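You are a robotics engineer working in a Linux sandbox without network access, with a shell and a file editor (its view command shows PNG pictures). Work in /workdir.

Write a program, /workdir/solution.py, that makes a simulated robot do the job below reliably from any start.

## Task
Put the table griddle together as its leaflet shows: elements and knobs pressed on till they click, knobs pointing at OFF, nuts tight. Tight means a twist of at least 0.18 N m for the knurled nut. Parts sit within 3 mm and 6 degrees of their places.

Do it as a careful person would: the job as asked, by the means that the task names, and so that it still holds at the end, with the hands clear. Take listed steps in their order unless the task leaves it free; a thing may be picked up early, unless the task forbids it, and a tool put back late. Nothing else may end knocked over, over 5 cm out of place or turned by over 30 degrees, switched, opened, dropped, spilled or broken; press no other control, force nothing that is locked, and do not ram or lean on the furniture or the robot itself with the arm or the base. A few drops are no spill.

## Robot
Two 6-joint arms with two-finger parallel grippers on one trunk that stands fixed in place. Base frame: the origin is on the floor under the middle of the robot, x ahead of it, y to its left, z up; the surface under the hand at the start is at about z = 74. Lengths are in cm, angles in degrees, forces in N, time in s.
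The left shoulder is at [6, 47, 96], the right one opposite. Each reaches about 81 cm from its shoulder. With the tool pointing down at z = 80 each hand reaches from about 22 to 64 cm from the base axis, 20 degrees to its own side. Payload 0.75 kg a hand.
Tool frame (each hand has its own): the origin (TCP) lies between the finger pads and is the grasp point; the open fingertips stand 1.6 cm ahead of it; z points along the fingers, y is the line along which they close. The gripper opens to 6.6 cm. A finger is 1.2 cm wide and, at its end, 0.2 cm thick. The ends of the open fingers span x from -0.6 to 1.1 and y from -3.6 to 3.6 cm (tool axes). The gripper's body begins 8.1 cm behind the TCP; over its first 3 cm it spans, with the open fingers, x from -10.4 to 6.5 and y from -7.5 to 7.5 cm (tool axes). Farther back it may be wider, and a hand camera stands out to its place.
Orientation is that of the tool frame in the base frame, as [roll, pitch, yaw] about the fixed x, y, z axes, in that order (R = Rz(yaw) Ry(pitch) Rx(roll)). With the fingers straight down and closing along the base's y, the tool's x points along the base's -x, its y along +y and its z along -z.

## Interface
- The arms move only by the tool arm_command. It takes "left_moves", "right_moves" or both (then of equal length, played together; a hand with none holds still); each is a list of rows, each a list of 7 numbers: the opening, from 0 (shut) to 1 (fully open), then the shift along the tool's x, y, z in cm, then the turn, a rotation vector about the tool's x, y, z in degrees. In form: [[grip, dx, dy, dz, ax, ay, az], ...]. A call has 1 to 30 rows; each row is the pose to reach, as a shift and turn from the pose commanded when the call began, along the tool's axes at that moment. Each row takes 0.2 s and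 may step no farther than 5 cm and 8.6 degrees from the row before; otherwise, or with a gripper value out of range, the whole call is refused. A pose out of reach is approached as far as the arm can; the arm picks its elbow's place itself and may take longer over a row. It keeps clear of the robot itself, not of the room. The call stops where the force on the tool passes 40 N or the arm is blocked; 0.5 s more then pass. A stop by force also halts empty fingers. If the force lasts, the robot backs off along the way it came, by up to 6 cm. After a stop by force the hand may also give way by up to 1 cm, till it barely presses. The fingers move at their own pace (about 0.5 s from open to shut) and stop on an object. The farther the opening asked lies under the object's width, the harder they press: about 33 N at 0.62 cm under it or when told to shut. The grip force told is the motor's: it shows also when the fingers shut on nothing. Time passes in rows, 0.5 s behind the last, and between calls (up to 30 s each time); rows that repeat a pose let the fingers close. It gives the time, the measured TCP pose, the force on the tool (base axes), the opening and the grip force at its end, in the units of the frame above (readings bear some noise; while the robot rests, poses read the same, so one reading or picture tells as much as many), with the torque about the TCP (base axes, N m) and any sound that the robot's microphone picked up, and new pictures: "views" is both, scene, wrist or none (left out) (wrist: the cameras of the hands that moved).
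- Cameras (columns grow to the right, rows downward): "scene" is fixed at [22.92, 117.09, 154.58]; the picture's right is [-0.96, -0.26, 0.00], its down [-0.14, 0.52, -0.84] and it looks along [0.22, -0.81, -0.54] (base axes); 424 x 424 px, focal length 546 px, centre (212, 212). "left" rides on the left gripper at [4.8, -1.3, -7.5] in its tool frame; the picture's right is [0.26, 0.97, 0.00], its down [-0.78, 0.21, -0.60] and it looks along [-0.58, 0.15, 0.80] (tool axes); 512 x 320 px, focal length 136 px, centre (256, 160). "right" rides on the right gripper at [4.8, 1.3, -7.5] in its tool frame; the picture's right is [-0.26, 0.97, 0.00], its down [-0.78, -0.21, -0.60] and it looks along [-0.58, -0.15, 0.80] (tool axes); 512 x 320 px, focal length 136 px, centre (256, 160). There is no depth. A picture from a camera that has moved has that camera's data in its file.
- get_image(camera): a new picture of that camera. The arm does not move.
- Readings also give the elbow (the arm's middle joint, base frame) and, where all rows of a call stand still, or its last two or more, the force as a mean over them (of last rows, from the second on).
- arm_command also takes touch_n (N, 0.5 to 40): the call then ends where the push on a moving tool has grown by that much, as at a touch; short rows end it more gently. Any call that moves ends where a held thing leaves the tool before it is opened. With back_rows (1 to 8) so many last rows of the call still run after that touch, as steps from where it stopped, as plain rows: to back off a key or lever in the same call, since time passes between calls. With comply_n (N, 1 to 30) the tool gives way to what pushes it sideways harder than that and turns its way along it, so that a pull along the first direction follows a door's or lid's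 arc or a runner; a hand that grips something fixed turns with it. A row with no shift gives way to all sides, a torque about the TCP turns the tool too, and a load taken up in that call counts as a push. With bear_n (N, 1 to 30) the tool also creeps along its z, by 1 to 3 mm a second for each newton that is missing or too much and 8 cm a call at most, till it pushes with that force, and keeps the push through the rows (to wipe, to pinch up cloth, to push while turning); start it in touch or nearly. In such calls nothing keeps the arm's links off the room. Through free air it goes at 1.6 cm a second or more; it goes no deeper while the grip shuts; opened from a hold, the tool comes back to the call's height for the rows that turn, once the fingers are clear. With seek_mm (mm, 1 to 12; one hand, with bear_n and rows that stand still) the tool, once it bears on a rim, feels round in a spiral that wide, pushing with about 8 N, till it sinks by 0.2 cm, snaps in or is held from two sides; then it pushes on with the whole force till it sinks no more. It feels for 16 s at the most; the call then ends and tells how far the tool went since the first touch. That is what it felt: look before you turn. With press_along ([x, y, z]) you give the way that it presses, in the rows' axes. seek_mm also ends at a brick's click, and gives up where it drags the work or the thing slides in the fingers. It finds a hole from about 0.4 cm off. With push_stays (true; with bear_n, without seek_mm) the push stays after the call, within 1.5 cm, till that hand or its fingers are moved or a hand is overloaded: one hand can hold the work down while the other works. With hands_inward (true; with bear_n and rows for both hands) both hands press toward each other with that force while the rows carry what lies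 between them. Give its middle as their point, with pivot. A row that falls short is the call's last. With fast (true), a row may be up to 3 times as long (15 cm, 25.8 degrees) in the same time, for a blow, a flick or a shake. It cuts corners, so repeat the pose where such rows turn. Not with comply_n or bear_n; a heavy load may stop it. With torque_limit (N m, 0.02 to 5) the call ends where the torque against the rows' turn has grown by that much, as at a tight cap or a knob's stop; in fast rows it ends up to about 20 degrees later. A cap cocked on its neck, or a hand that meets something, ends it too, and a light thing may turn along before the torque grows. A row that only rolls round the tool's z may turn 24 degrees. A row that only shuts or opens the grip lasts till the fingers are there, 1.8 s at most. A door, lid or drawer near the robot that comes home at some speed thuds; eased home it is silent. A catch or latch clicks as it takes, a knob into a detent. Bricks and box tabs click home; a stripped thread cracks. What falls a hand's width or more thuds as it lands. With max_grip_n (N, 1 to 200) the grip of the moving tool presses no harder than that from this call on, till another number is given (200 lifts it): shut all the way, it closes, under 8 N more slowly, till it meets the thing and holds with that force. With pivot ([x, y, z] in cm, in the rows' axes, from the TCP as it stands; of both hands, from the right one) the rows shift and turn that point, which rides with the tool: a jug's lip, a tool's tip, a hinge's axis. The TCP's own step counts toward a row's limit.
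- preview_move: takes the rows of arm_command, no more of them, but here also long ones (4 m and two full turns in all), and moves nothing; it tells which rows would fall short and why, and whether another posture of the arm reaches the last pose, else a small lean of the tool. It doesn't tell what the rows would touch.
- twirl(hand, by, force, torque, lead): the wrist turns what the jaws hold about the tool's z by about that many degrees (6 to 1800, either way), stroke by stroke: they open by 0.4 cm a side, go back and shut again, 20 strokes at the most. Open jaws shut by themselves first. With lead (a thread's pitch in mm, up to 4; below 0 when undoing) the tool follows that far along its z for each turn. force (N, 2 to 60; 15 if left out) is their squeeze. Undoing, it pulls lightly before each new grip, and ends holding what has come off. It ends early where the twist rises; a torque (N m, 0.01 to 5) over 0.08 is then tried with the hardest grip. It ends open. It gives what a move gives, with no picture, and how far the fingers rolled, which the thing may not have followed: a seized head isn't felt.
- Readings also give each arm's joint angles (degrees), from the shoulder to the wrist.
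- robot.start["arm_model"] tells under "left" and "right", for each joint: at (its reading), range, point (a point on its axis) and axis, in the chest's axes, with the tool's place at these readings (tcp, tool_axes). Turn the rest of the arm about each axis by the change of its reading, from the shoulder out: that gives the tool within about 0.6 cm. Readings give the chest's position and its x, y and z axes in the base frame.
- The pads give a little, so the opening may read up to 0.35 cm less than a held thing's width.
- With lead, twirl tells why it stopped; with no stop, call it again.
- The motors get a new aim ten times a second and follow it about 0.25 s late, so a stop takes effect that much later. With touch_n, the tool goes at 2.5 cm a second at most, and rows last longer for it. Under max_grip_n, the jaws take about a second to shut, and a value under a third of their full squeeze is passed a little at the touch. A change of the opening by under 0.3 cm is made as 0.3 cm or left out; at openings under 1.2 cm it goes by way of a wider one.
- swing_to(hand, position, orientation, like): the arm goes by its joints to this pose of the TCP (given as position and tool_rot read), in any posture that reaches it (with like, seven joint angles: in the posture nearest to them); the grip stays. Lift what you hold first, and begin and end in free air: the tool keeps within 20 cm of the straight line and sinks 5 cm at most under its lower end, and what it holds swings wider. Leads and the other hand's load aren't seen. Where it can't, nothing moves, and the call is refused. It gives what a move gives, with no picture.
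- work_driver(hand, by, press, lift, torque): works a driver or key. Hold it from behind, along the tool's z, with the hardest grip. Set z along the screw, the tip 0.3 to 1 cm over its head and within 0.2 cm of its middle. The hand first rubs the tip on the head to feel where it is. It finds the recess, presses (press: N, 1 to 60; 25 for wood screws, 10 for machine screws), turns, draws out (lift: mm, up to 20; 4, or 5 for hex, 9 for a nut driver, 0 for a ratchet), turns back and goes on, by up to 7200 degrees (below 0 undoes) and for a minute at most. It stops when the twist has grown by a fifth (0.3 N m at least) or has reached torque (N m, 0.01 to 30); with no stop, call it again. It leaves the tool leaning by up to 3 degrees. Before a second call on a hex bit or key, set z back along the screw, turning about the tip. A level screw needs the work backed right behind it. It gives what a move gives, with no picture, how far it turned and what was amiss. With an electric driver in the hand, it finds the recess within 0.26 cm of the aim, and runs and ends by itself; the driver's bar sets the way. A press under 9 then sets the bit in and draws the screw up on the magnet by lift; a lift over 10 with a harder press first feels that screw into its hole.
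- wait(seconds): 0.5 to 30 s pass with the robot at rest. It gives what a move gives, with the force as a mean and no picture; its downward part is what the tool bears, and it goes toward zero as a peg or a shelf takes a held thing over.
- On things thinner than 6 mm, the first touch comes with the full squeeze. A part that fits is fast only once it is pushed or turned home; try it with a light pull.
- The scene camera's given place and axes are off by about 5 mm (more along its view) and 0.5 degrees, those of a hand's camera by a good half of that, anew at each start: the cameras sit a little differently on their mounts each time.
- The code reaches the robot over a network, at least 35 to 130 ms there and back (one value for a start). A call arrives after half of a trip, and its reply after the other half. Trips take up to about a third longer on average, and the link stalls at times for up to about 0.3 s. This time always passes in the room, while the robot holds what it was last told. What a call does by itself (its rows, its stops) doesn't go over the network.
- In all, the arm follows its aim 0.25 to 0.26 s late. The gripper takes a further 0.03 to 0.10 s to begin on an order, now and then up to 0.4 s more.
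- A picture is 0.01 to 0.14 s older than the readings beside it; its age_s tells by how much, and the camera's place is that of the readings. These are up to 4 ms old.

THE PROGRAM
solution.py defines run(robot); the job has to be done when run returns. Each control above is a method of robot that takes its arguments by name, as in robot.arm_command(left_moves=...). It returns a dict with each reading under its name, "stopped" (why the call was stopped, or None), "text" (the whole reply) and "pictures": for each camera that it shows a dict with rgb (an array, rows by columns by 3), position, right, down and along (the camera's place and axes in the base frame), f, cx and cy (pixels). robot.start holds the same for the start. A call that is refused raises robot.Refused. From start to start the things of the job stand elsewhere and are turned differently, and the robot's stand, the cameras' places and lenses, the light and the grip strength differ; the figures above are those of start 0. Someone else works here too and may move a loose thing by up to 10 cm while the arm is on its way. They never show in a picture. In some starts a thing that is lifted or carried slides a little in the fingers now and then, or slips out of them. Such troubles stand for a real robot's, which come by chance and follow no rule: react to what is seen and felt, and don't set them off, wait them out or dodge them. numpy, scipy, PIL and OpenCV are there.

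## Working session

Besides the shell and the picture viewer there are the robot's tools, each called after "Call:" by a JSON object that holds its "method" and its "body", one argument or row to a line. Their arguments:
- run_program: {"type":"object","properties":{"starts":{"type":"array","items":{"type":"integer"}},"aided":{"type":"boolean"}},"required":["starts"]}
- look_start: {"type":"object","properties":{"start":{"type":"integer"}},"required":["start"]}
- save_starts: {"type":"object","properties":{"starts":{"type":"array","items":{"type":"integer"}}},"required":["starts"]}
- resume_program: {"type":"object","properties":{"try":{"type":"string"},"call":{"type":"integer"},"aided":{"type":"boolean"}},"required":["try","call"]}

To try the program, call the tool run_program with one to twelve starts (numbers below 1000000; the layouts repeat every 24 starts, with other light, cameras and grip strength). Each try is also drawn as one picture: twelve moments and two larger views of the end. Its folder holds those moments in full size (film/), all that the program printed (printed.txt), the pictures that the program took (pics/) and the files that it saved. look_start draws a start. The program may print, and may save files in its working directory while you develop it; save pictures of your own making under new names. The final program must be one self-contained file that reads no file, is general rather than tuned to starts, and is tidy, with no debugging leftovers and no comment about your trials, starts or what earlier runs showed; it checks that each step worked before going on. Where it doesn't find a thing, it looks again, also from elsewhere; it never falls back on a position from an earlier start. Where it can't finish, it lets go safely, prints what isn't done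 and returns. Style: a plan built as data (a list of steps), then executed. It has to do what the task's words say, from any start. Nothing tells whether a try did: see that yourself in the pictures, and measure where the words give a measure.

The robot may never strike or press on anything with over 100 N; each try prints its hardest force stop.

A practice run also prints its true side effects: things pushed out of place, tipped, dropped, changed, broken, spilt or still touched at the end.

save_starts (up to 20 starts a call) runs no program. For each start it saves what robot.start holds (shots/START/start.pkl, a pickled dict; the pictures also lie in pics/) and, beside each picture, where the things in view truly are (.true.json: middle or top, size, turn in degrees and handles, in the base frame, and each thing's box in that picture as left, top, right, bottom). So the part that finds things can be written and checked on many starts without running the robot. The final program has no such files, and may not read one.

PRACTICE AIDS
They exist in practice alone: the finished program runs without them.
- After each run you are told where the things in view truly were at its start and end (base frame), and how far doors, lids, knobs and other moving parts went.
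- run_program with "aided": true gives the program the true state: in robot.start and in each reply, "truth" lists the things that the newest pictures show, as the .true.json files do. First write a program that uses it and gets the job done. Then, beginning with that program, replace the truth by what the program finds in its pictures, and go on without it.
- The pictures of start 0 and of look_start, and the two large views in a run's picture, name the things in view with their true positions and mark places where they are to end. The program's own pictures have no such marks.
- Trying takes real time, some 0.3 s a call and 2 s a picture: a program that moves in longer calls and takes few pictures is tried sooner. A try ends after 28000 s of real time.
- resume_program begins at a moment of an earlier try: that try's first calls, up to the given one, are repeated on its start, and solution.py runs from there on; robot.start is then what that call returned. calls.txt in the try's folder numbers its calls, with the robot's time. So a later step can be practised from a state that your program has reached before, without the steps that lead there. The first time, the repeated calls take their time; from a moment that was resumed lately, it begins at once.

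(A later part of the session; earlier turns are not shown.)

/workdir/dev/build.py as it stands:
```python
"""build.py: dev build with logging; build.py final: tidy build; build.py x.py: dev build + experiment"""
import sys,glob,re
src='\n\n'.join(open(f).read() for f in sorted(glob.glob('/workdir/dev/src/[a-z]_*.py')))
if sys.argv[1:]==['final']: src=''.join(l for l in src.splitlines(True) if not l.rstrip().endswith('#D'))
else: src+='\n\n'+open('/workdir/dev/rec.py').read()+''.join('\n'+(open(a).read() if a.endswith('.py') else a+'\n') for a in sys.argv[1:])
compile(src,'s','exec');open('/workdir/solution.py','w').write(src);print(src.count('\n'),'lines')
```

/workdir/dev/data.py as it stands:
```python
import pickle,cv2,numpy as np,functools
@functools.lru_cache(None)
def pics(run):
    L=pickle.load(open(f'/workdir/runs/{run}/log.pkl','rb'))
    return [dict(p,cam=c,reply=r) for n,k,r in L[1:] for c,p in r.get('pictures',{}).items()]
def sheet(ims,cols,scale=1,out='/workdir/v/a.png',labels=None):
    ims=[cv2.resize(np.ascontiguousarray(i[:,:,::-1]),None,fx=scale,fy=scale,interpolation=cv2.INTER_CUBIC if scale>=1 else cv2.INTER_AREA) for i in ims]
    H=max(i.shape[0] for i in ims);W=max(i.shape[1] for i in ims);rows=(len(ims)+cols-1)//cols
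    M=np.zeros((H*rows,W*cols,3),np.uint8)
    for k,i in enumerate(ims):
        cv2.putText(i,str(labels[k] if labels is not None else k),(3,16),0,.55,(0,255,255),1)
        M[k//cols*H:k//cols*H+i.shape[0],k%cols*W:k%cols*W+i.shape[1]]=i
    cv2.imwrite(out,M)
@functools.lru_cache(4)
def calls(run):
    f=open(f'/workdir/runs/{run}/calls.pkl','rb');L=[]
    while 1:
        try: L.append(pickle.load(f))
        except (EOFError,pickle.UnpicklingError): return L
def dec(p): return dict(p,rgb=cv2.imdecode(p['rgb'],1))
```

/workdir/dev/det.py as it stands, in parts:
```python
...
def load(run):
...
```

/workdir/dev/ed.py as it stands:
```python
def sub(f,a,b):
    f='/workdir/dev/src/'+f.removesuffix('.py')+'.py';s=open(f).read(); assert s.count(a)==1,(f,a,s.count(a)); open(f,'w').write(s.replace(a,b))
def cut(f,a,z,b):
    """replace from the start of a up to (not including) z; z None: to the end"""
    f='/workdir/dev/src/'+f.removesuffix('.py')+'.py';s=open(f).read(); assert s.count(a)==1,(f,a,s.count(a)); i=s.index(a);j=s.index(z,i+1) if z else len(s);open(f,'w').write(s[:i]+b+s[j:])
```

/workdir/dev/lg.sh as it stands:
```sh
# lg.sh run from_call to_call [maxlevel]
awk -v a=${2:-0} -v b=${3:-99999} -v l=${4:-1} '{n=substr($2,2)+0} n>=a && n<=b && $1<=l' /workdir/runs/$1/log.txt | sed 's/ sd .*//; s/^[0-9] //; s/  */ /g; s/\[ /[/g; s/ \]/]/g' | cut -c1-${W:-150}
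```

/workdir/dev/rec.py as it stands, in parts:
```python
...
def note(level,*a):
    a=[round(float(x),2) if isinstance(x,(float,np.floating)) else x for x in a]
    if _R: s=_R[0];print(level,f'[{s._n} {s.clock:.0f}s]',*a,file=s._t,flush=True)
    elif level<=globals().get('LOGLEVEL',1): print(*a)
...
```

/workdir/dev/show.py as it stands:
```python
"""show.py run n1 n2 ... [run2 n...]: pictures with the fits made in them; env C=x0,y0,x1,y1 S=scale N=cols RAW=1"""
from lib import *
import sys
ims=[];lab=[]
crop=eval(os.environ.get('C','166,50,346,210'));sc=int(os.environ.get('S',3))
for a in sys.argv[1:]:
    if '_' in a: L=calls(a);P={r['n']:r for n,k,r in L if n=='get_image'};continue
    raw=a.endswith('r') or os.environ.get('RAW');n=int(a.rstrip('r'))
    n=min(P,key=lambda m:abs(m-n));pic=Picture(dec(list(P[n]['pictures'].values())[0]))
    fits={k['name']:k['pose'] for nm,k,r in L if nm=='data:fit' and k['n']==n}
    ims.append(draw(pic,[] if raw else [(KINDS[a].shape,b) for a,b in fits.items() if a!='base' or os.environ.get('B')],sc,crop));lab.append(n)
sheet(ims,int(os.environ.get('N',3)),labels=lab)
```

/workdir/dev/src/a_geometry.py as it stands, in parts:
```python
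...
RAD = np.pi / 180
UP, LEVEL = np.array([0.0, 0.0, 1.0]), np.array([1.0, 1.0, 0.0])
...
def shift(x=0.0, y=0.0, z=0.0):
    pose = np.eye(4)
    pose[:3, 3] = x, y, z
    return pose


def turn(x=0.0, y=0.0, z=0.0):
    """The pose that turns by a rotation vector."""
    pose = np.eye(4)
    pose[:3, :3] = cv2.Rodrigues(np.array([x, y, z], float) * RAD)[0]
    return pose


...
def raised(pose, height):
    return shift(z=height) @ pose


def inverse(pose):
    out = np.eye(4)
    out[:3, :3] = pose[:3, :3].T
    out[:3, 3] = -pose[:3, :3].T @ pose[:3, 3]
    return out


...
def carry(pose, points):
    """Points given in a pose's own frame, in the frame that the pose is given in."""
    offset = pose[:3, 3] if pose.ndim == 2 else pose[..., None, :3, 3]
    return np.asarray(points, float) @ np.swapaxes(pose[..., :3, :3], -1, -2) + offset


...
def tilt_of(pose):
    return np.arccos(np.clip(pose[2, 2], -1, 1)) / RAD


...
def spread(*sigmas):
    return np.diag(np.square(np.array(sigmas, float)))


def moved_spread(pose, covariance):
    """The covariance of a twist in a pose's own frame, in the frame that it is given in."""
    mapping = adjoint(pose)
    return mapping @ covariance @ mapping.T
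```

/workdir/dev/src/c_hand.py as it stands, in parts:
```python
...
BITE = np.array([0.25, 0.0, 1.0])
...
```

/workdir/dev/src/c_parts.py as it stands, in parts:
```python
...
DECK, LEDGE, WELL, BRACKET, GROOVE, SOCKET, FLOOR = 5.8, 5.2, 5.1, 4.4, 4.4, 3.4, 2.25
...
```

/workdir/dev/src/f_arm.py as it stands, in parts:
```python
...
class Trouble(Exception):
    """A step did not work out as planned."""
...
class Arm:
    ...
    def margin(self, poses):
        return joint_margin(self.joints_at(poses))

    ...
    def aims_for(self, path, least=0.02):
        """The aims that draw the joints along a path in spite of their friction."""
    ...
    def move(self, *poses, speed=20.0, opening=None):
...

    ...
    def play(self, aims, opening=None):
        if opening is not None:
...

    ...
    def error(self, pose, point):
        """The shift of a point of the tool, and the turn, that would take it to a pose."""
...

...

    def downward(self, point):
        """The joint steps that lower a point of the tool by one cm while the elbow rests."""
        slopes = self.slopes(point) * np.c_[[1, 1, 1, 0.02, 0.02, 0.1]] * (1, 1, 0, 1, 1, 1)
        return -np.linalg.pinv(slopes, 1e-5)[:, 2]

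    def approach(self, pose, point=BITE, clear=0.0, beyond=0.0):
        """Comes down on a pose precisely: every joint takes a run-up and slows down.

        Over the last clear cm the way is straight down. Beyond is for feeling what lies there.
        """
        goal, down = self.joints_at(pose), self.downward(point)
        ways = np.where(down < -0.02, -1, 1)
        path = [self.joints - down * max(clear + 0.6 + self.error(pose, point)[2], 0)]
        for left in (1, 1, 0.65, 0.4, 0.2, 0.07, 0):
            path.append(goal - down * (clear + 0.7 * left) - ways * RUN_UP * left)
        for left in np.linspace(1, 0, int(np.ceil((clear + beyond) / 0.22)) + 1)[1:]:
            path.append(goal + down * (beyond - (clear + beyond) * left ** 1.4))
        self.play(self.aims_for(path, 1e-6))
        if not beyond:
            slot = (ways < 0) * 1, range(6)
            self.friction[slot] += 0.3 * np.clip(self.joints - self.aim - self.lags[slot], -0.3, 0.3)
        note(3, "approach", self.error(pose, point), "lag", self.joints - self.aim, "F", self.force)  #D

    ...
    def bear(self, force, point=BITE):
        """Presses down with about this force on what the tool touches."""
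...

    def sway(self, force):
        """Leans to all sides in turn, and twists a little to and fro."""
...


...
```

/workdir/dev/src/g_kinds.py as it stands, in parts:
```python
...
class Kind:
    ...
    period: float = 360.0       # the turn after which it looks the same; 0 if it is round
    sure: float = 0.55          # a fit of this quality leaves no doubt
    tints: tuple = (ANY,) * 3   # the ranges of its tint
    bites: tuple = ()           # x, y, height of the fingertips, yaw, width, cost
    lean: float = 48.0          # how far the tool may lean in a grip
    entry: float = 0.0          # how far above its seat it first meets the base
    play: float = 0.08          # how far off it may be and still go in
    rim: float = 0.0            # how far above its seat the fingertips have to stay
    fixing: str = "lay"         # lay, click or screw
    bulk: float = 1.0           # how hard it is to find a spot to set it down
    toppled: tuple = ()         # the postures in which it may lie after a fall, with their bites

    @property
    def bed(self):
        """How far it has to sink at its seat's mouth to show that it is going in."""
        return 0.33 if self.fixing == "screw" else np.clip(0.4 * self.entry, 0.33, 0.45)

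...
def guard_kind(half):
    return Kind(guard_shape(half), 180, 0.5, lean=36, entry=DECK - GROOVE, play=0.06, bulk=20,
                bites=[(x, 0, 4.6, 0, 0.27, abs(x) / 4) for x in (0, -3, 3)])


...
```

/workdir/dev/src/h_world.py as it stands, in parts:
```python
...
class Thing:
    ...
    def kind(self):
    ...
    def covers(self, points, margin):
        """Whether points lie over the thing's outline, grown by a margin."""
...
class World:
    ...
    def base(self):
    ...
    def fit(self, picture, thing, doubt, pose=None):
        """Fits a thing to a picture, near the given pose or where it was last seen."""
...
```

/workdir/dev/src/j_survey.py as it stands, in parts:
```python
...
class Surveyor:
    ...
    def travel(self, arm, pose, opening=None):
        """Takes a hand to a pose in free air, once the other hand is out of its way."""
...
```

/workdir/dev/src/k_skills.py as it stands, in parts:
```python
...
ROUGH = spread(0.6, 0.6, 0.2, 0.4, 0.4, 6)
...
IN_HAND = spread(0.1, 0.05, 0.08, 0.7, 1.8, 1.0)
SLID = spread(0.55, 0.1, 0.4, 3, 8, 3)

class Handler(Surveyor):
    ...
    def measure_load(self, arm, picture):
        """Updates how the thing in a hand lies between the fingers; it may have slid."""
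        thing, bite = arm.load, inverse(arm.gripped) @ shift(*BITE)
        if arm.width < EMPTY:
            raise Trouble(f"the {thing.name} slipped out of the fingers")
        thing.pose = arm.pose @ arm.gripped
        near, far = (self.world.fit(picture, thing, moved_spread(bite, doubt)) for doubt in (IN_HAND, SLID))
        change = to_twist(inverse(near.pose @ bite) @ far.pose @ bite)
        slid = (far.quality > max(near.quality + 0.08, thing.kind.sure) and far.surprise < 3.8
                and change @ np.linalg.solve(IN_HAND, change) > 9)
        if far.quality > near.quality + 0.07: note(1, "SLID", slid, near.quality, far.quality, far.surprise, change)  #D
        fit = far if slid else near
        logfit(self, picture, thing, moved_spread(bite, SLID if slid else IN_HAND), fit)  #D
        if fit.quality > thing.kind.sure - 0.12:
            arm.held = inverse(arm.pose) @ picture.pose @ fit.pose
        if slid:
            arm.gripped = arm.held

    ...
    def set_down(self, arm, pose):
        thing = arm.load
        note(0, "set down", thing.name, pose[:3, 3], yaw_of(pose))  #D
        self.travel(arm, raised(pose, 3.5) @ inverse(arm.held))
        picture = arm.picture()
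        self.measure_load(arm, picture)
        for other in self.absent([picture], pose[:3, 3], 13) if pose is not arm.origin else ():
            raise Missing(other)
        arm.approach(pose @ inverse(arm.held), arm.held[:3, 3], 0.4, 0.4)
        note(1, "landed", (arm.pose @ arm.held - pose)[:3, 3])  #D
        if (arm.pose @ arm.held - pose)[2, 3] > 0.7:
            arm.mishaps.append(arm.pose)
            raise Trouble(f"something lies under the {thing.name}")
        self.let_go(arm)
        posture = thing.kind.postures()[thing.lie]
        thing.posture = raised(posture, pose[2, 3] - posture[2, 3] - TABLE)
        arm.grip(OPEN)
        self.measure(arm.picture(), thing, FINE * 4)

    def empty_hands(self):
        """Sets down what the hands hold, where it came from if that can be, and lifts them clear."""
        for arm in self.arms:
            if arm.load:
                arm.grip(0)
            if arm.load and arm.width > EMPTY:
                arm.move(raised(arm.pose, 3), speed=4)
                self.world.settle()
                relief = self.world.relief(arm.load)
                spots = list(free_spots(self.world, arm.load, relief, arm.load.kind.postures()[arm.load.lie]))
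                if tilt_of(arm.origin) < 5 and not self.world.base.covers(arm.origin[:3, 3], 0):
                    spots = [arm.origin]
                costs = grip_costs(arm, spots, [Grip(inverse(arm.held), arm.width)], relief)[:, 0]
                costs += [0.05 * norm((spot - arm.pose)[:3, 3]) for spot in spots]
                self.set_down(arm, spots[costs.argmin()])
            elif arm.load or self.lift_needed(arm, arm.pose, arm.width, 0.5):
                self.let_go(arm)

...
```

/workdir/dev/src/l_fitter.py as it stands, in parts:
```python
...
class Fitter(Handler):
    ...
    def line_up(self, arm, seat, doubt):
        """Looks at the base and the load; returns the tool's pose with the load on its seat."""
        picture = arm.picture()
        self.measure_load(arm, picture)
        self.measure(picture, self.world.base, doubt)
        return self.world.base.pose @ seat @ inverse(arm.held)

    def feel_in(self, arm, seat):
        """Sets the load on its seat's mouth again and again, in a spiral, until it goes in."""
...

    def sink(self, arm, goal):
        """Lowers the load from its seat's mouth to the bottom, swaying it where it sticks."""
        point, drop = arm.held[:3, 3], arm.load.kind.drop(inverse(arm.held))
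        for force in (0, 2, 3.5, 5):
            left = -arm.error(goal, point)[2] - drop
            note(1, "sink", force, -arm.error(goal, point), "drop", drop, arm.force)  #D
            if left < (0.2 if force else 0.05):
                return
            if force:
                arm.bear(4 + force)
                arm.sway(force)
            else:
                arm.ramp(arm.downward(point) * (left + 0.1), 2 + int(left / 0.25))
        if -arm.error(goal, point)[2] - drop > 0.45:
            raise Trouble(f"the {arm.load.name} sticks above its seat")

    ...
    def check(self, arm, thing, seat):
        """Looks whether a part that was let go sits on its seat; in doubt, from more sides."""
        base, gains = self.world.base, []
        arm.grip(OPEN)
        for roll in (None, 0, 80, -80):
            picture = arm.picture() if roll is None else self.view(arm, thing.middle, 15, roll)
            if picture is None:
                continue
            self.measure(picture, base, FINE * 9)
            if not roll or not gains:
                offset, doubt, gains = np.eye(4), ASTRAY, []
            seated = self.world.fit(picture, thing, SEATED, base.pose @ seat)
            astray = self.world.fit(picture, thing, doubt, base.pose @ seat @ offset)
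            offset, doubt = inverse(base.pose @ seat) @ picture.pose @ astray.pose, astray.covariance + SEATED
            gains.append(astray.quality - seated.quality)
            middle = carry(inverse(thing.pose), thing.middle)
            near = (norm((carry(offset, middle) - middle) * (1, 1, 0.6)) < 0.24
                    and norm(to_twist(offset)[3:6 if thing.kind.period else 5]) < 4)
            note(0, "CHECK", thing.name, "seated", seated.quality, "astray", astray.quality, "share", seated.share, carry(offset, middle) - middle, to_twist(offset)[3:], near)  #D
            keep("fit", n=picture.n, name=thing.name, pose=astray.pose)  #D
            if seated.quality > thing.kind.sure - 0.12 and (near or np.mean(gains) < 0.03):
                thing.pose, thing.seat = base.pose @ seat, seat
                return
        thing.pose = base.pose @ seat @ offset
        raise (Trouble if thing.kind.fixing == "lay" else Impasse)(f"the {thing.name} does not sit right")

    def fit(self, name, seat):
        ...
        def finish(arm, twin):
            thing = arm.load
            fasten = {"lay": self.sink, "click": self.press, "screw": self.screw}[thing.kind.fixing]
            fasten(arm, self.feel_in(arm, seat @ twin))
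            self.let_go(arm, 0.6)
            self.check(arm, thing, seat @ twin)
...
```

View /workdir/v/a.png

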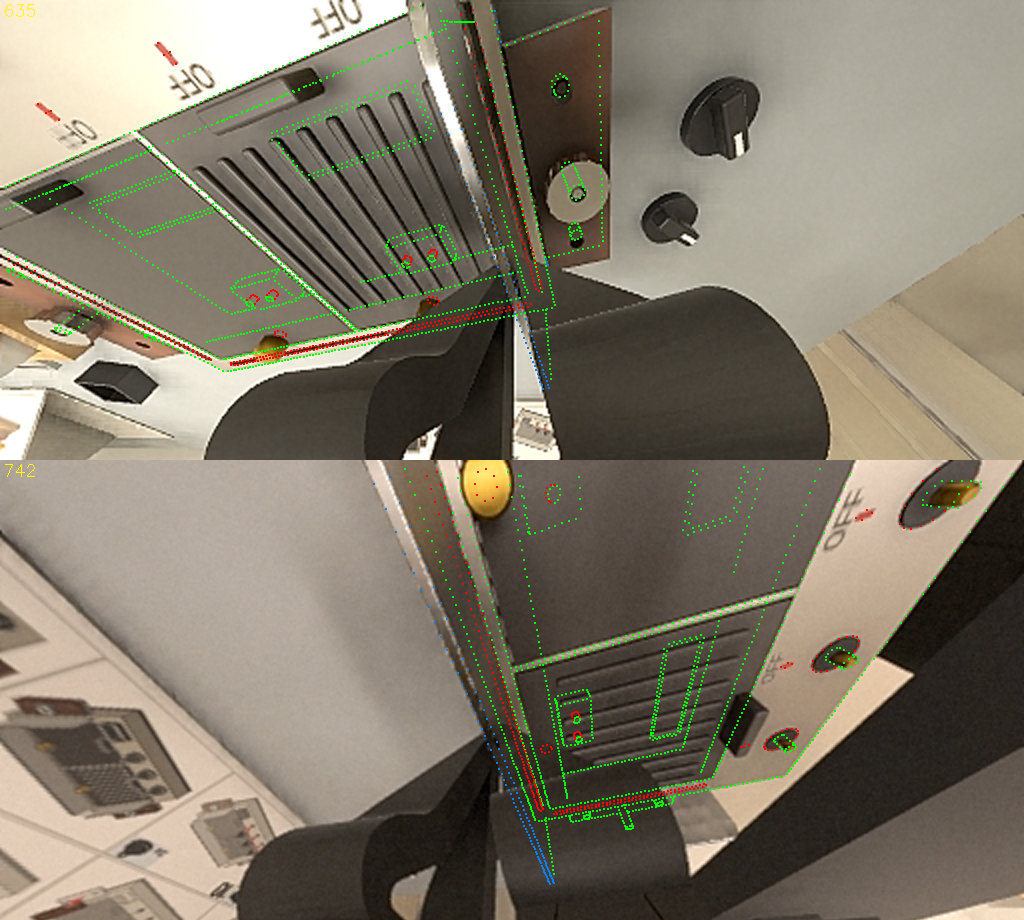

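```bash
cd /workdir/dev; grep -n "^def \|^[A-Z_, ]* =" src/a_geometry.py src/c_hand.py | cut -c1-140; sed -n '/^def spread/,/^def unit/p' src/a_geometry.py | head -24; cat > e1.py <<'EOF'
from ed import *
sub('f_arm','''    def downward(self, point):
        """The joint steps that lower a point of the tool by one cm while the elbow rests."""
        slopes = self.slopes(point) * np.c_[[1, 1, 1, 0.02, 0.02, 0.1]] * (1, 1, 0, 1, 1, 1)
        return -np.linalg.pinv(slopes, 1e-5)[:, 2]
''','''    def steps(self, point, way):
        """The joint steps that shift a point of the tool a short way while the elbow rests."""
        slopes = self.slopes(point) * np.c_[[1, 1, 1, 0.02, 0.02, 0.1]] * (1, 1, 0, 1, 1, 1)
        return np.linalg.pinv(slopes, 1e-5)[:, :3] @ way
''')
sub('f_arm','self.downward(point)','self.steps(point, -UP)')
sub('l_fitter','arm.downward(point) * (left + 0.1)','arm.steps(point, -(left + 0.1) * UP)')
sub('g_kinds','''entry=DECK - GROOVE, play=0.06, bulk=20,''','''entry=DECK - GROOVE, fixing="slot", bulk=20,''')
sub('g_kinds','# lay, click or screw','# lay, slot, click or screw')
sub('k_skills','''        near, far = (self.world.fit(picture, thing, moved_spread(bite, doubt)) for doubt in (IN_HAND, SLID))
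''','''        clamped = np.diag([1, 1, 1, 0.03, 1, 0.03]) if thing.kind.fixing == "slot" else 1
        near, far = (self.world.fit(picture, thing, moved_spread(bite, doubt * clamped)) for doubt in (IN_HAND, SLID))
''')
sub('k_skills','''        if fit.quality > thing.kind.sure - 0.12:
            arm.held''','''        if fit.quality > thing.kind.sure - 0.12 and fit.surprise < 3.8:
            arm.held''')
sub('l_fitter','''    def sink(self, arm, goal):''','''    def slot_in(self, arm, seat):
        """Lowers a sheet corner first, weaving to find the groove, and slides it to the groove's end.

        Where it misses the groove, the rim turns it level; then the other corner has its turn.
        """
        entry, half = arm.load.kind.entry, arm.load.kind.shape.samples[:, 0].max()
        self.travel(arm, raised(self.world.base.pose @ seat, entry + 2) @ inverse(arm.held))
        goal = self.line_up(arm, seat, ROUGH * 0.5)
        along, across, _ = (self.world.base.pose @ seat)[:3, :3].T
        pivot = shift(*carry(goal, BITE))
        tilted = {end: pivot @ turn(*end * across / half / RAD) @ inverse(pivot) @ goal for end in (-1, 1)}
        first = max(tilted, key=lambda end: arm.margin(tilted[end]))
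        for attempt in range(8):
            end, pose = (-first, goal) if attempt % 2 else (first, tilted[first])
            dip = 1 - end * carry(inverse(arm.held), BITE)[0] / half
            lead, weave = end * along * (1 + 0.12 * attempt), across * (0.3 + 0.04 * attempt) * (-1) ** (attempt // 2)
            arm.approach(shift(*-lead) @ raised(pose, entry + dip), clear=0.5, beyond=0.15)
            arm.play(arm.aims_for([
                arm.joints + arm.steps(arm.held[:3, 3], weave * np.sin(8 * part) * min(2 - 1.4 * part, 1) - part * UP)
                for part in np.linspace(0, dip + 0.25, 31)[1:]]))
            before = -arm.error(goal, BITE)[2]
            note(1, "weave", attempt, -arm.error(goal, BITE)[:3] @ np.c_[along * end, across, UP], arm.force)  #D
            arm.move(shift(*0.8 * lead) @ raised(pose, entry - 0.7), shift(*0.3 * lead) @ raised(pose, -0.3), speed=1.0)
            after = -arm.error(goal, BITE)[2]
            note(1, "slot", attempt, -arm.error(goal, BITE)[:3] @ np.c_[along * end, across, UP], arm.force)  #D
            if after < max(0.45, before - 0.6):
                arm.bear(6)
                arm.sway(2)
                note(1, "slot end", -arm.error(goal, BITE)[:3] @ np.c_[along * end, across, UP], arm.force)  #D
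                arm.held = inverse(arm.pose) @ self.world.base.pose @ seat
                return
        raise Trouble(f"the {arm.load.name} did not go in")

    def sink(self, arm, goal):''')
sub('l_fitter','''            fasten = {"lay": self.sink, "click": self.press, "screw": self.screw}[thing.kind.fixing]
            fasten(arm, self.feel_in(arm, seat @ twin))
''','''            if thing.kind.fixing == "slot":
                self.slot_in(arm, seat @ twin)
            else:
                fasten = {"lay": self.sink, "click": self.press, "screw": self.screw}[thing.kind.fixing]
                fasten(arm, self.feel_in(arm, seat @ twin))
''')
sub('l_fitter','''Trouble if thing.kind.fixing == "lay" else Impasse''','''Trouble if thing.kind.fixing in ("lay", "slot") else Impasse''')
sub('k_skills','''            arm.mishaps.append(arm.pose)
''','''            arm.mishaps.append(arm.pose)
            arm.origin = None
''')
sub('k_skills','''if tilt_of(arm.origin) < 5 and not self.world.base.covers(arm.origin[:3, 3], 0):''','''if (arm.origin is not None and tilt_of(arm.origin) < 5
                        and not self.world.base.covers(arm.origin[:3, 3], 0)):''')
EOF
python e1.py; python build.py; W=150 sh lg.sh 027_start47 0 400 1 | grep -B24 -A12 "did not go in" | cut -c1-130 | awk 'NR<9 || NR>21'
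```

```text
src/a_geometry.py:15:RAD = np.pi / 180
src/a_geometry.py:16:UP, LEVEL = np.array([0.0, 0.0, 1.0]), np.array([1.0, 1.0, 0.0])
src/a_geometry.py:19:def unit(v):
src/a_geometry.py:24:def norm(v):
src/a_geometry.py:28:def wrap(angle, period=360.0):
src/a_geometry.py:32:def shift(x=0.0, y=0.0, z=0.0):
src/a_geometry.py:38:def turn(x=0.0, y=0.0, z=0.0):
src/a_geometry.py:45:def flat_pose(x, y, z, yaw):
src/a_geometry.py:49:def raised(pose, height):
src/a_geometry.py:53:def inverse(pose):
src/a_geometry.py:60:def from_twist(twist):
src/a_geometry.py:67:def to_twist(pose):
src/a_geometry.py:71:def carry(pose, points):
src/a_geometry.py:77:def yaw_of(pose):
src/a_geometry.py:81:def tilt_of(pose):
src/a_geometry.py:85:def adjoint(pose):
src/a_geometry.py:93:def spread(*sigmas):
src/a_geometry.py:97:def moved_spread(pose, covariance):
src/c_hand.py:5:TIP, OPEN, EMPTY = 1.55, 6.6, 0.08
src/c_hand.py:6:BITE = np.array([0.25, 0.0, 1.0])
src/c_hand.py:7:TIPS = np.array([(-0.4, 0, TIP), (0.9, 0, TIP)])
src/c_hand.py:8:DOWN = turn(y=180)
src/c_hand.py:9:BODY_POINTS = np.array([(x, y, z + min(x + 4, 0) / 5) for x in np.linspace(-10.9, 6.5, 11)
src/c_hand.py:14:def on_finger(side, width, points):
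src/c_hand.py:20:def finger_points(width):
src/c_hand.py:31:def finger_shape(width, sides=(-1, 1)):
src/c_hand.py:46:FINGER_HULLS = (
src/c_hand.py:53:def finger_mask(picture, mount, width):
src/c_hand.py:62:def finger_fit(picture, mount, width, sigma):
def spread(*sigmas):
    return np.diag(np.square(np.array(sigmas, float)))


def moved_spread(pose, covariance):
    """The covariance of a twist in a pose's own frame, in the frame that it is given in."""
    mapping = adjoint(pose)
    return mapping @ covariance @ mapping.T
2501 lines
[211 371s] pick ceramic rest right [53.07 -24.99 74.] lean 0.0 skew 0 [24.91 48.47 72.31 1.4 59.62 -4.42]
[217 381s] gripped 1.29 of 1.4 [0.12 0.04 0.1 -0.08 0.31 0.09]
[219 383s] SLID True 0.66 0.74 2.18 [-0.04 -0.08 0.22 5.78 -3.27 0.43]
[224 396s] peck 0 offset [0. 0.] at [-0.52 -1.47 0.6 -2.99 1.78 -0.27] sunk -0.0 of 0.33
[225 400s] peck 1 offset [-0.08 0.07] at [-0.55 -2.09 0.88 -4.39 2.05 -0.5] sunk -0.28 of 0.33
[226 403s] peck 2 offset [0.01 -0.15] at [-0.52 -2.06 0.77 -4.02 2.25 -0.68] sunk -0.17 of 0.33
[227 407s] peck 3 offset [0.11 0.15] at [-0.54 -1.9 0.8 -3.88 1.67 -0.6] sunk -0.2 of 0.33
[228 410s] peck 4 offset [-0.21 -0.04] at [-0.6 -1.82 0.82 -3.69 1.83 -1.1] sunk -0.22 of 0.33
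[247 463s] peck 17 offset [-0.44 0.02] at [-0.79 -1.37 1.06 -3.84 1.58 -1.48] sunk -0.46 of 0.33
[248 466s] peck 18 offset [0.33 -0.32] at [-0.75 -1.48 0.9 -3.71 1.82 -1.27] sunk -0.3 of 0.33
[249 470s] peck 19 offset [-0.02 0.47] at [-0.81 -1.18 1.03 -3.5 1.05 -1.38] sunk -0.43 of 0.33
[249 470s] TROUBLE the ceramic rest did not go in
[251 473s] set down ceramic rest [53.14 -25.06 73.95] 27.46
[254 482s] landed [0.06 0.1 -0.04]
[263 494s] FOUND ceramic rest [53.16 -24.9 73.99] 0.0
[263 494s] choose 0.81 [(1.2, 'right'), (inf, None)]
[263 494s] pick ceramic rest right [53.16 -24.9 74.] lean 12.0 skew 0 [24.77 41.73 86.65 2.14 40.03 -4.61]
[269 504s] gripped 1.29 of 1.4 [-0.14 -0.02 -0.14 0.33 -0.34 0.08]
[276 518s] peck 0 offset [0. 0.] at [-0.05 -0.02 0.05 0.01 0.04 0.24] sunk 0.55 of 0.32
[276 518s] sink 0 [-0.05 -0.02 0.05 0.01 0.04 0.24] drop 0.18 [-0.9 -3.7 8.3]
[281 523s] CHECK ceramic rest seated 0.86 astray 0.87 share 0.8 [0.02 -0.04 -0.14] [-0.26 -0.34 -0.04] True
[281 523s] == step 3 cpu 40.98
[281 523s] choose 0.8 [(inf, None), (19.8, 'right')]
[281 523s] pick ceramic rest right [70.37 -28.96 74.] lean 36.0 skew -55 [9. 62.74 50.74 34.6 42.32 -60.56]
```

```bash
cd /workdir/dev; W=200 sh lg.sh 027_start47 217 226 3; B=1 C=0,0,512,240 S=1 N=2 python show.py 027_start47 219r 221 223 223r; cat > t2.py <<'EOF'
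from lib import *
import sys
L=calls(sys.argv[1]);h=sys.argv[4]
for n,k,r in L:
    if int(sys.argv[2])<=r.get('n',0)<=int(sys.argv[3]) and n not in('get_image',) and not n.startswith('data'):
        m=k.get(h+'_moves')
        print(r['n'],n[:4],len(m) if m else '', r.get(h+'_position'), r.get(h+'_joint angles'), r.get(h+'_grip_width'), r.get(h+'_contact_force'))
EOF
python t2.py 027_start47 219 226 right
```

```text
[217 381s] gripped 1.29 of 1.4 [0.12 0.04 0.1 -0.08 0.31 0.09]
[219 383s] SLID True 0.66 0.74 2.18 [-0.04 -0.08 0.22 5.78 -3.27 0.43]
[219 383s] measure ceramic rest q 0.74 share 0.58 surprise 2.18 [0.15 -0.21 -0.27 -5.3 -4.5 0.03]
[221 390s] measure ceramic rest q 0.76 share 0.46 surprise 2.82 [-0.02 0.03 0.04 0.05 -3. -1.29]
[221 390s] measure base q 0.78 share 0.32 surprise 0.96 [0.24 0.03 -0.02 0.12 -0.18 -0.12]
[222 393s] approach [0.93 2.46 -1.36 4.32 -1.98 0.39] lag [-0.31 -1.09 1.48 -0.19 -0.11 0.26] F [-4.6 -9.1 12.6]
[223 393s] measure ceramic rest q 0.66 share 0.52 surprise 2.66 [-0.19 0.02 -0. 0.03 -1.11 -1.44]
[223 393s] measure base q 0.8 share 0.32 surprise 0.64 [-0. 0.01 -0. 0.11 -0.23 -0.]
[224 396s] approach [0.52 1.47 -0. 2.99 -1.78 0.27] lag [-0.17 1.29 -0.33 -0.13 0.35 -0.01] F [3.7 4.3 0.7]
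[224 396s] peck 0 offset [0. 0.] at [-0.52 -1.47 0.6 -2.99 1.78 -0.27] sunk -0.0 of 0.33
[225 400s] approach [0.68 2.75 -0.28 4.39 -2.05 0.5] lag [-0.49 0.9 0.17 -0.24 0.41 0.01] F [1. -1.3 2.]
[225 400s] peck 1 offset [-0.08 0.07] at [-0.55 -2.09 0.88 -4.39 2.05 -0.5] sunk -0.28 of 0.33
[226 403s] approach [0.93 3.36 -0.17 4.02 -2.25 0.68] lag [-0.7 0.53 1.08 -0.24 -0.32 -0.13] F [4.6 6.1 2.4]
[226 403s] peck 2 offset [0.01 -0.15] at [-0.52 -2.06 0.77 -4.02 2.25 -0.68] sunk -0.17 of 0.33
220 arm_ 28 [32.59, 0.72, 81.62] [60.0, 67.8, 0.0, 24.1, 2.6, 103.8, -41.5] 1.29 [1.0, 1.6, 7.2]
222 arm_ 10 [33.06, 1.16, 81.03] [60.6, 68.8, 0.0, 22.9, 0.3, 102.4, -41.9] 1.29 [-4.6, -9.1, 12.6]
224 arm_ 14 [33.44, 2.2, 79.28] [60.2, 71.2, 0.0, 21.0, 1.8, 99.2, -42.4] 1.29 [3.7, 4.3, 0.7]
225 arm_ 14 [33.43, 1.64, 79.53] [60.1, 70.6, 0.0, 21.9, 1.3, 100.3, -42.3] 1.29 [1.0, -1.3, 2.0]
226 arm_ 14 [33.47, 1.66, 79.43] [60.0, 70.4, 0.0, 22.5, 1.6, 99.7, -42.2] 1.29 [4.6, 6.1, 2.4]
```

View /workdir/v/a.png

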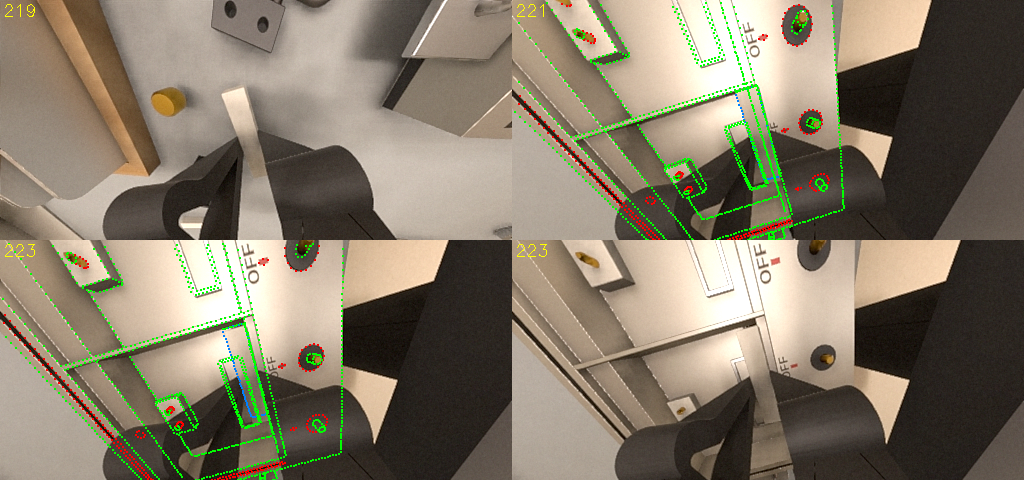

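```bash
cd /workdir/dev; grep -h "SLID" ../runs/02[5-7]_*/log.txt | cut -c1-110 | head -40; cat > e1.py <<'EOF'
from ed import *
sub('k_skills','SLID = spread(0.55, 0.1, 0.4, 3, 8, 3)','SLID = spread(0.55, 0.06, 0.4, 1.0, 8, 1.2)')
sub('k_skills','near.quality + 0.08, thing','near.quality + 0.1, thing')
sub('l_fitter','''        return self.world.base.pose @ seat @ inverse(arm.held)
''','''        goal = self.world.base.pose @ seat @ inverse(arm.held)
        if arm.margin(goal) < -1:
            raise Trouble(f"the {arm.load.name} is held so that its seat is out of reach")
        return goal
''')
EOF
python e1.py; python build.py
```

```text
1 [266 467s] SLID False 0.64 0.76 0.78 2.05 [ 0.85  0.03 -0.03  0.17 -0.55  0.83]
1 [268 472s] SLID False 0.66 0.8 0.74 2.07 [ 0.85  0.01 -0.04 -1.01 -0.7   1.21]
1 [339 563s] SLID False 0.71 0.8 0.1 0.65 [-0.03 -0.06 -0.02 -0.47 -0.01 -0.04]
1 [530 1269s] SLID False 0.44 0.53 2.47 3.78 [ 0.13  0.6   0.21 22.98  3.54 -0.2 ]
1 [532 1272s] SLID False 0.49 0.62 2.28 3.58 [ 0.12  0.66 -0.01 21.02  3.36 -0.18]
1 [320 556s] SLID False 0.43 0.49 0.96 2.99 [-0.03 -0.19 -0.02 -0.44  3.45  4.81]
1 [229 410s] SLID True 0.61 0.83 3.23 [ 0.81 -0.04  0.95  0.55  2.17  2.04]
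1 [526 972s] SLID False 0.73 0.82 0.71 [ 0.   -0.01 -0.    1.46  0.27  0.03]
1 [544 997s] SLID False 0.76 0.87 0.81 [-0.05 -0.    0.08  1.7  -0.98  0.04]
1 [601 1082s] SLID True 0.72 0.82 1.79 [-0.32  0.04  0.43 -0.8  -8.07 -0.15]
1 [666 1188s] SLID True 0.78 0.86 1.29 [-0.22  0.03  0.31  0.27 -4.31 -0.02]
1 [350 629s] SLID True 0.6 0.73 1.05 [-0.26  0.04  0.13 -0.19  0.85 -0.59]
1 [228 401s] SLID True 0.48 0.74 3.53 [-0.97 -0.08  1.13  0.92  3.51  0.65]
1 [628 1200s] SLID False 0.63 0.8 1.17 [ 0.02  0.01  0.05 -1.94 -0.74  0.41]
1 [635 1220s] SLID True 0.71 0.8 2.01 [-0.13  0.08 -0.3  -3.01 -2.15  0.65]
1 [699 1357s] SLID True 0.66 0.75 1.43 [-0.07 -0.11 -0.2  -1.29 10.26  0.56]
1 [704 1365s] SLID False 0.64 0.72 2.01 [ 0.16 -0.22 -0.6  -2.65  5.24  1.06]
1 [219 383s] SLID True 0.66 0.74 2.18 [-0.04 -0.08  0.22  5.78 -3.27  0.43]
1 [237 432s] SLID False 0.76 0.84 1.66 [ 0.08  0.07 -0.29  0.37 -8.5  -1.83]
1 [759 1487s] SLID True 0.65 0.75 2.12 [-0.15  0.13 -0.36 -2.95 -2.14  0.3 ]
1 [779 1521s] SLID False 0.6 0.68 2.17 [-0.03  0.27 -0.05 -8.91  2.76  2.16]
2504 lines
```

Call:
{"method": "run_program", "body": {
  "starts": [44,45,46,47]
}}

```text
start 44: the program ran to its end; ended at 1845 s after 946 calls; force stops 0; side effects: none; picture: runs/028_start44/film.png
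truly, at the start (base frame, cm): griddle base middle [56.1, -6.2, 77.5], turned -99.0 degrees; long splash guard middle [53.3, -41.9, 77.7], turned -4.0 degrees; grease cup middle [34.8, -20.2, 75.4], turned -52.0 degrees; ceramic rest middle [59.6, -30.9, 74.6], turned -82.0 degrees; ribbed plate middle [38.8, 22.0, 75.3], turned -91.0 degrees; lock pin middle [30.8, -7.8, 75.5], turned 122.0 degrees; side handle middle [41.1, 33.8, 74.7], turned 58.0 degrees; short splash guard middle [45.4, -44.5, 77.7], turned -4.0 degrees; ceramic rest middle [66.7, -36.0, 74.6], turned -167.0 degrees; flat plate middle [55.2, 22.6, 75.3], turned -89.0 degrees; lock pin middle [32.3, 9.8, 75.5], turned -4.0 degrees; side handle middle [75.6, 29.2, 74.7], turned -97.0 degrees; short splash guard middle [60.8, -45.7, 77.7], turned -4.0 degrees; heating element middle [38.5, -31.4, 74.7], turned -89.0 degrees; knurled nut middle [55.9, 35.7, 74.6], turned 120.0 degrees; heating element middle [51.9, -31.2, 74.7], turned -90.0 degrees
truly, at the end (base frame, cm): griddle base middle [55.6, -7.0, 77.5], turned -98.0 degrees; long splash guard middle [64.7, -8.4, 81.5], turned 82.0 degrees; grease cup middle [47.1, -15.8, 80.5], turned -98.0 degrees; ribbed plate middle [58.4, -1.1, 80.5], turned -98.0 degrees; lock pin middle [63.9, -2.0, 79.7], turned 67.0 degrees; side handle middle [59.9, 8.5, 79.1], turned 81.0 degrees; short splash guard middle [55.6, -20.5, 81.5], turned -8.0 degrees; flat plate middle [56.6, -13.6, 80.5], turned -98.0 degrees; lock pin middle [62.1, -14.3, 79.7], turned 37.0 degrees; side handle middle [55.2, -23.1, 79.1], turned 82.0 degrees; short splash guard middle [59.4, 5.9, 81.5], turned -8.0 degrees; knurled nut middle [59.9, 8.5, 80.4], turned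 57.0 degrees; knurled nut middle [55.3, -23.2, 80.4], turned -162.0 degrees; control knob middle [48.6, -2.3, 81.2], turned -98.0 degrees; control knob middle [49.5, 3.4, 81.2], turned -98.0 degrees; control knob middle [47.8, -8.0, 81.2], turned -99.0 degrees
Trying again: the grease cup is not seen where it should be
Trying again: the short guard does not sit right
Trying again: the grease cup does not sit right
Trying again: the grease cup does not sit right
Trying again: the grease cup does not sit right

start 45: the program ran to its end; ended at 1850 s after 960 calls; force stops 0; side effects: tg pin block was pushed out of place; picture: runs/028_start45/film.png
truly, at the start (base frame, cm): griddle base middle [54.3, 0.9, 77.5], turned -87.0 degrees; long splash guard middle [48.2, -37.4, 77.7], turned -3.0 degrees; grease cup middle [34.9, -16.5, 75.4], turned 110.0 degrees; ceramic rest middle [60.3, -27.2, 74.6], turned -102.0 degrees; ribbed plate middle [38.8, 27.0, 75.3], turned -91.0 degrees; lock pin middle [39.4, -0.8, 75.5], turned 91.0 degrees; side handle middle [34.7, 39.5, 74.7], turned -138.0 degrees; short splash guard middle [40.4, -40.3, 77.7], turned -3.0 degrees; ceramic rest middle [71.2, -39.1, 74.6], turned 150.0 degrees; flat plate middle [54.8, 27.0, 75.3], turned -89.0 degrees; lock pin middle [39.8, 7.6, 75.5], turned 178.0 degrees; side handle middle [48.6, 38.8, 74.7], turned -81.0 degrees; short splash guard middle [55.8, -41.0, 77.7], turned -3.0 degrees; heating element middle [38.4, -28.0, 74.7], turned 173.0 degrees; knurled nut middle [63.5, 41.0, 74.6], turned -72.0 degrees; heating element middle [50.6, -27.3, 74.7], turned -91.0 degrees
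truly, at the end (base frame, cm): griddle base middle [39.9, -4.4, 77.5], turned -85.0 degrees; long splash guard middle [48.9, -3.6, 81.5], turned 95.0 degrees; grease cup middle [33.8, -15.1, 79.8], turned 95.0 degrees; ribbed plate middle [41.4, 2.2, 80.5], turned -84.0 degrees; lock pin middle [48.1, -10.0, 79.7], turned 16.0 degrees; side handle middle [43.4, -20.1, 79.1], turned 96.0 degrees; short splash guard middle [40.7, 9.0, 81.5], turned -175.0 degrees; flat plate middle [42.6, -10.6, 80.5], turned -85.0 degrees; lock pin middle [46.8, 2.6, 79.7], turned 138.0 degrees; side handle middle [40.5, 11.8, 79.1], turned -85.0 degrees; short splash guard middle [43.3, -17.6, 81.5], turned 5.0 degrees; knurled nut middle [43.5, -20.1, 80.4], turned -151.0 degrees; control knob middle [64.6, 35.1, 75.2], turned -159.0 degrees; control knob middle [58.9, 38.6, 75.2], turned 29.0 degrees; bun top middle [36.6, -48.6, 75.6], turned 90.0 degrees; bun base middle [36.6, -57.0, 75.2], turned 90.0 degrees
Trying again: the grease cup does not sit right
Trying again: the grease cup does not sit right
Trying again: the grease cup does not sit right
Trying again: the grease cup is not seen where it should be
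Trying again: the grease cup does not sit right
Trying again: the grease cup does not sit right
Trying again: the grease cup does not sit right
Trying again: the grease cup does not sit right
Trying again: the grease cup does not sit right
Trying again: the grease cup does not sit right
Stopped, because it did not work in several tries. Not done: fit a grease cup; fit a knob; fit a knob; fit a knob; push the base back; put the pin block back

start 46: the program ran to its end; ended at 1898 s after 971 calls; force stops 0; side effects: tg pin block was pushed out of place; picture: runs/028_start46/film.png
truly, at the start (base frame, cm): griddle base middle [52.1, 0.6, 77.5], turned -96.0 degrees; long splash guard middle [42.0, -37.8, 77.7], turned -1.0 degrees; grease cup middle [33.9, -14.3, 75.4], turned 158.0 degrees; ceramic rest middle [71.4, -22.0, 74.6], turned 102.0 degrees; ribbed plate middle [33.4, 28.2, 75.3], turned -88.0 degrees; lock pin middle [35.8, 4.4, 75.5], turned -140.0 degrees; side handle middle [31.4, 39.7, 74.7], turned -97.0 degrees; short splash guard middle [34.3, -40.9, 77.7], turned -1.0 degrees; ceramic rest middle [60.6, -26.7, 74.6], turned -86.0 degrees; flat plate middle [50.0, 28.0, 75.3], turned -96.0 degrees; lock pin middle [26.3, -18.1, 75.5], turned -13.0 degrees; side handle middle [46.1, 38.5, 74.7], turned -90.0 degrees; short splash guard middle [49.7, -41.1, 77.7], turned -1.0 degrees; heating element middle [32.3, -29.1, 74.7], turned -97.0 degrees; knurled nut middle [55.0, 39.7, 74.6], turned 159.0 degrees; heating element middle [51.0, -28.1, 74.7], turned -103.0 degrees
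truly, at the end (base frame, cm): griddle base middle [37.4, -5.6, 77.5], turned -75.0 degrees; long splash guard middle [46.2, -3.3, 81.5], turned 105.0 degrees; grease cup middle [33.1, -17.1, 79.8], turned -75.0 degrees; ribbed plate middle [37.8, 1.1, 80.5], turned -75.0 degrees; lock pin middle [43.1, 2.5, 79.7], turned -175.0 degrees; side handle middle [43.6, -20.6, 79.1], turned -75.0 degrees; short splash guard middle [42.8, -18.1, 81.5], turned 15.0 degrees; flat plate middle [41.0, -11.2, 80.5], turned -75.0 degrees; lock pin middle [46.3, -9.8, 79.7], turned 18.0 degrees; short splash guard middle [36.0, 7.8, 81.5], turned 15.0 degrees; knurled nut middle [43.5, -20.5, 80.4], turned 84.0 degrees; control knob middle [32.2, 17.3, 75.2], turned -48.0 degrees; control knob middle [41.7, -30.5, 75.2], turned 11.0 degrees; bun top middle [31.5, -48.6, 75.6], turned 90.0 degrees; bun top middle [39.8, -48.6, 75.6], turned 140.0 degrees; bun base middle [31.5, -57.0, 75.2], turned 90.0 degrees
Trying again: the grease cup does not sit right
Trying again: the grease cup does not sit right
Trying again: the grease cup does not sit right
Trying again: the grease cup does not sit right
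Trying again: the grease cup does not sit right
Trying again: the grease cup does not sit right
Trying again: the grease cup does not sit right
Trying again: the grease cup does not sit right
Trying again: the grease cup does not sit right
Trying again: the grease cup does not sit right
Stopped, because it did not work in several tries. Not done: fit a grease cup; fit a knob; fit a knob; fit a knob; push the base back; put the pin block back

start 47: the program ran to its end; ended at 741 s after 435 calls; force stops 0; side effects: tg pin block was pushed out of place; picture: runs/028_start47/film.png
truly, at the start (base frame, cm): griddle base middle [53.4, -1.3, 77.5], turned -90.0 degrees; long splash guard middle [45.5, -36.5, 77.7], turned 6.0 degrees; grease cup middle [38.5, -4.3, 75.4], turned -20.0 degrees; ceramic rest middle [70.2, -28.6, 74.6], turned 103.0 degrees; ribbed plate middle [32.4, 27.4, 75.3], turned -91.0 degrees; lock pin middle [40.4, -9.8, 75.5], turned 163.0 degrees; side handle middle [32.3, 40.0, 74.7], turned -95.0 degrees; short splash guard middle [38.2, -40.5, 77.7], turned 6.0 degrees; ceramic rest middle [52.9, -24.6, 74.6], turned -152.0 degrees; flat plate middle [48.7, 26.0, 75.3], turned -106.0 degrees; lock pin middle [35.8, 2.2, 75.5], turned 156.0 degrees; side handle middle [64.0, 37.7, 74.7], turned -69.0 degrees; short splash guard middle [53.5, -38.9, 77.7], turned 6.0 degrees; heating element middle [30.2, -25.9, 74.7], turned 4.0 degrees; knurled nut middle [54.1, 39.0, 74.6], turned -121.0 degrees; heating element middle [42.7, -25.9, 74.7], turned -95.0 degrees
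truly, at the end (base frame, cm): griddle base middle [36.6, -2.7, 77.5], turned -80.0 degrees; long splash guard middle [45.5, -36.5, 77.7], turned 6.0 degrees; grease cup middle [60.0, -28.0, 75.4], turned -3.0 degrees; ribbed plate middle [37.5, 3.8, 80.5], turned -80.0 degrees; lock pin middle [43.0, 4.9, 79.7], turned -36.0 degrees; side handle middle [32.3, 40.0, 74.7], turned -95.0 degrees; short splash guard middle [38.2, -40.5, 77.7], turned 6.0 degrees; flat plate middle [39.8, -8.6, 80.5], turned -79.0 degrees; lock pin middle [53.5, 32.1, 75.5], turned -83.0 degrees; side handle middle [64.0, 37.7, 74.7], turned -69.0 degrees; short splash guard middle [53.5, -38.9, 77.7], turned 6.0 degrees; knurled nut middle [54.1, 39.0, 74.6], turned -121.0 degrees; knurled nut middle [61.9, 22.4, 74.6], turned -75.0 degrees; control knob middle [60.9, 29.6, 75.2], turned 38.0 degrees; control knob middle [45.1, 37.9, 75.2], turned 71.0 degrees; bun top middle [31.5, -48.6, 75.6], turned 90.0 degrees
Trying again: the lock pin is not seen where it should be
Trying again: the lock pin is not seen where it should be
Stopped, because no grip takes the lock pin to its place. Not done: fit a lock pin; fit a side handle; fit a side handle; fit a knurled nut; fit a knurled nut; fit a short guard; fit a short guard; fit a long guard; fit a grease cup; fit a knob; fit a knob; fit a knob; push the base back; put the pin block back
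```

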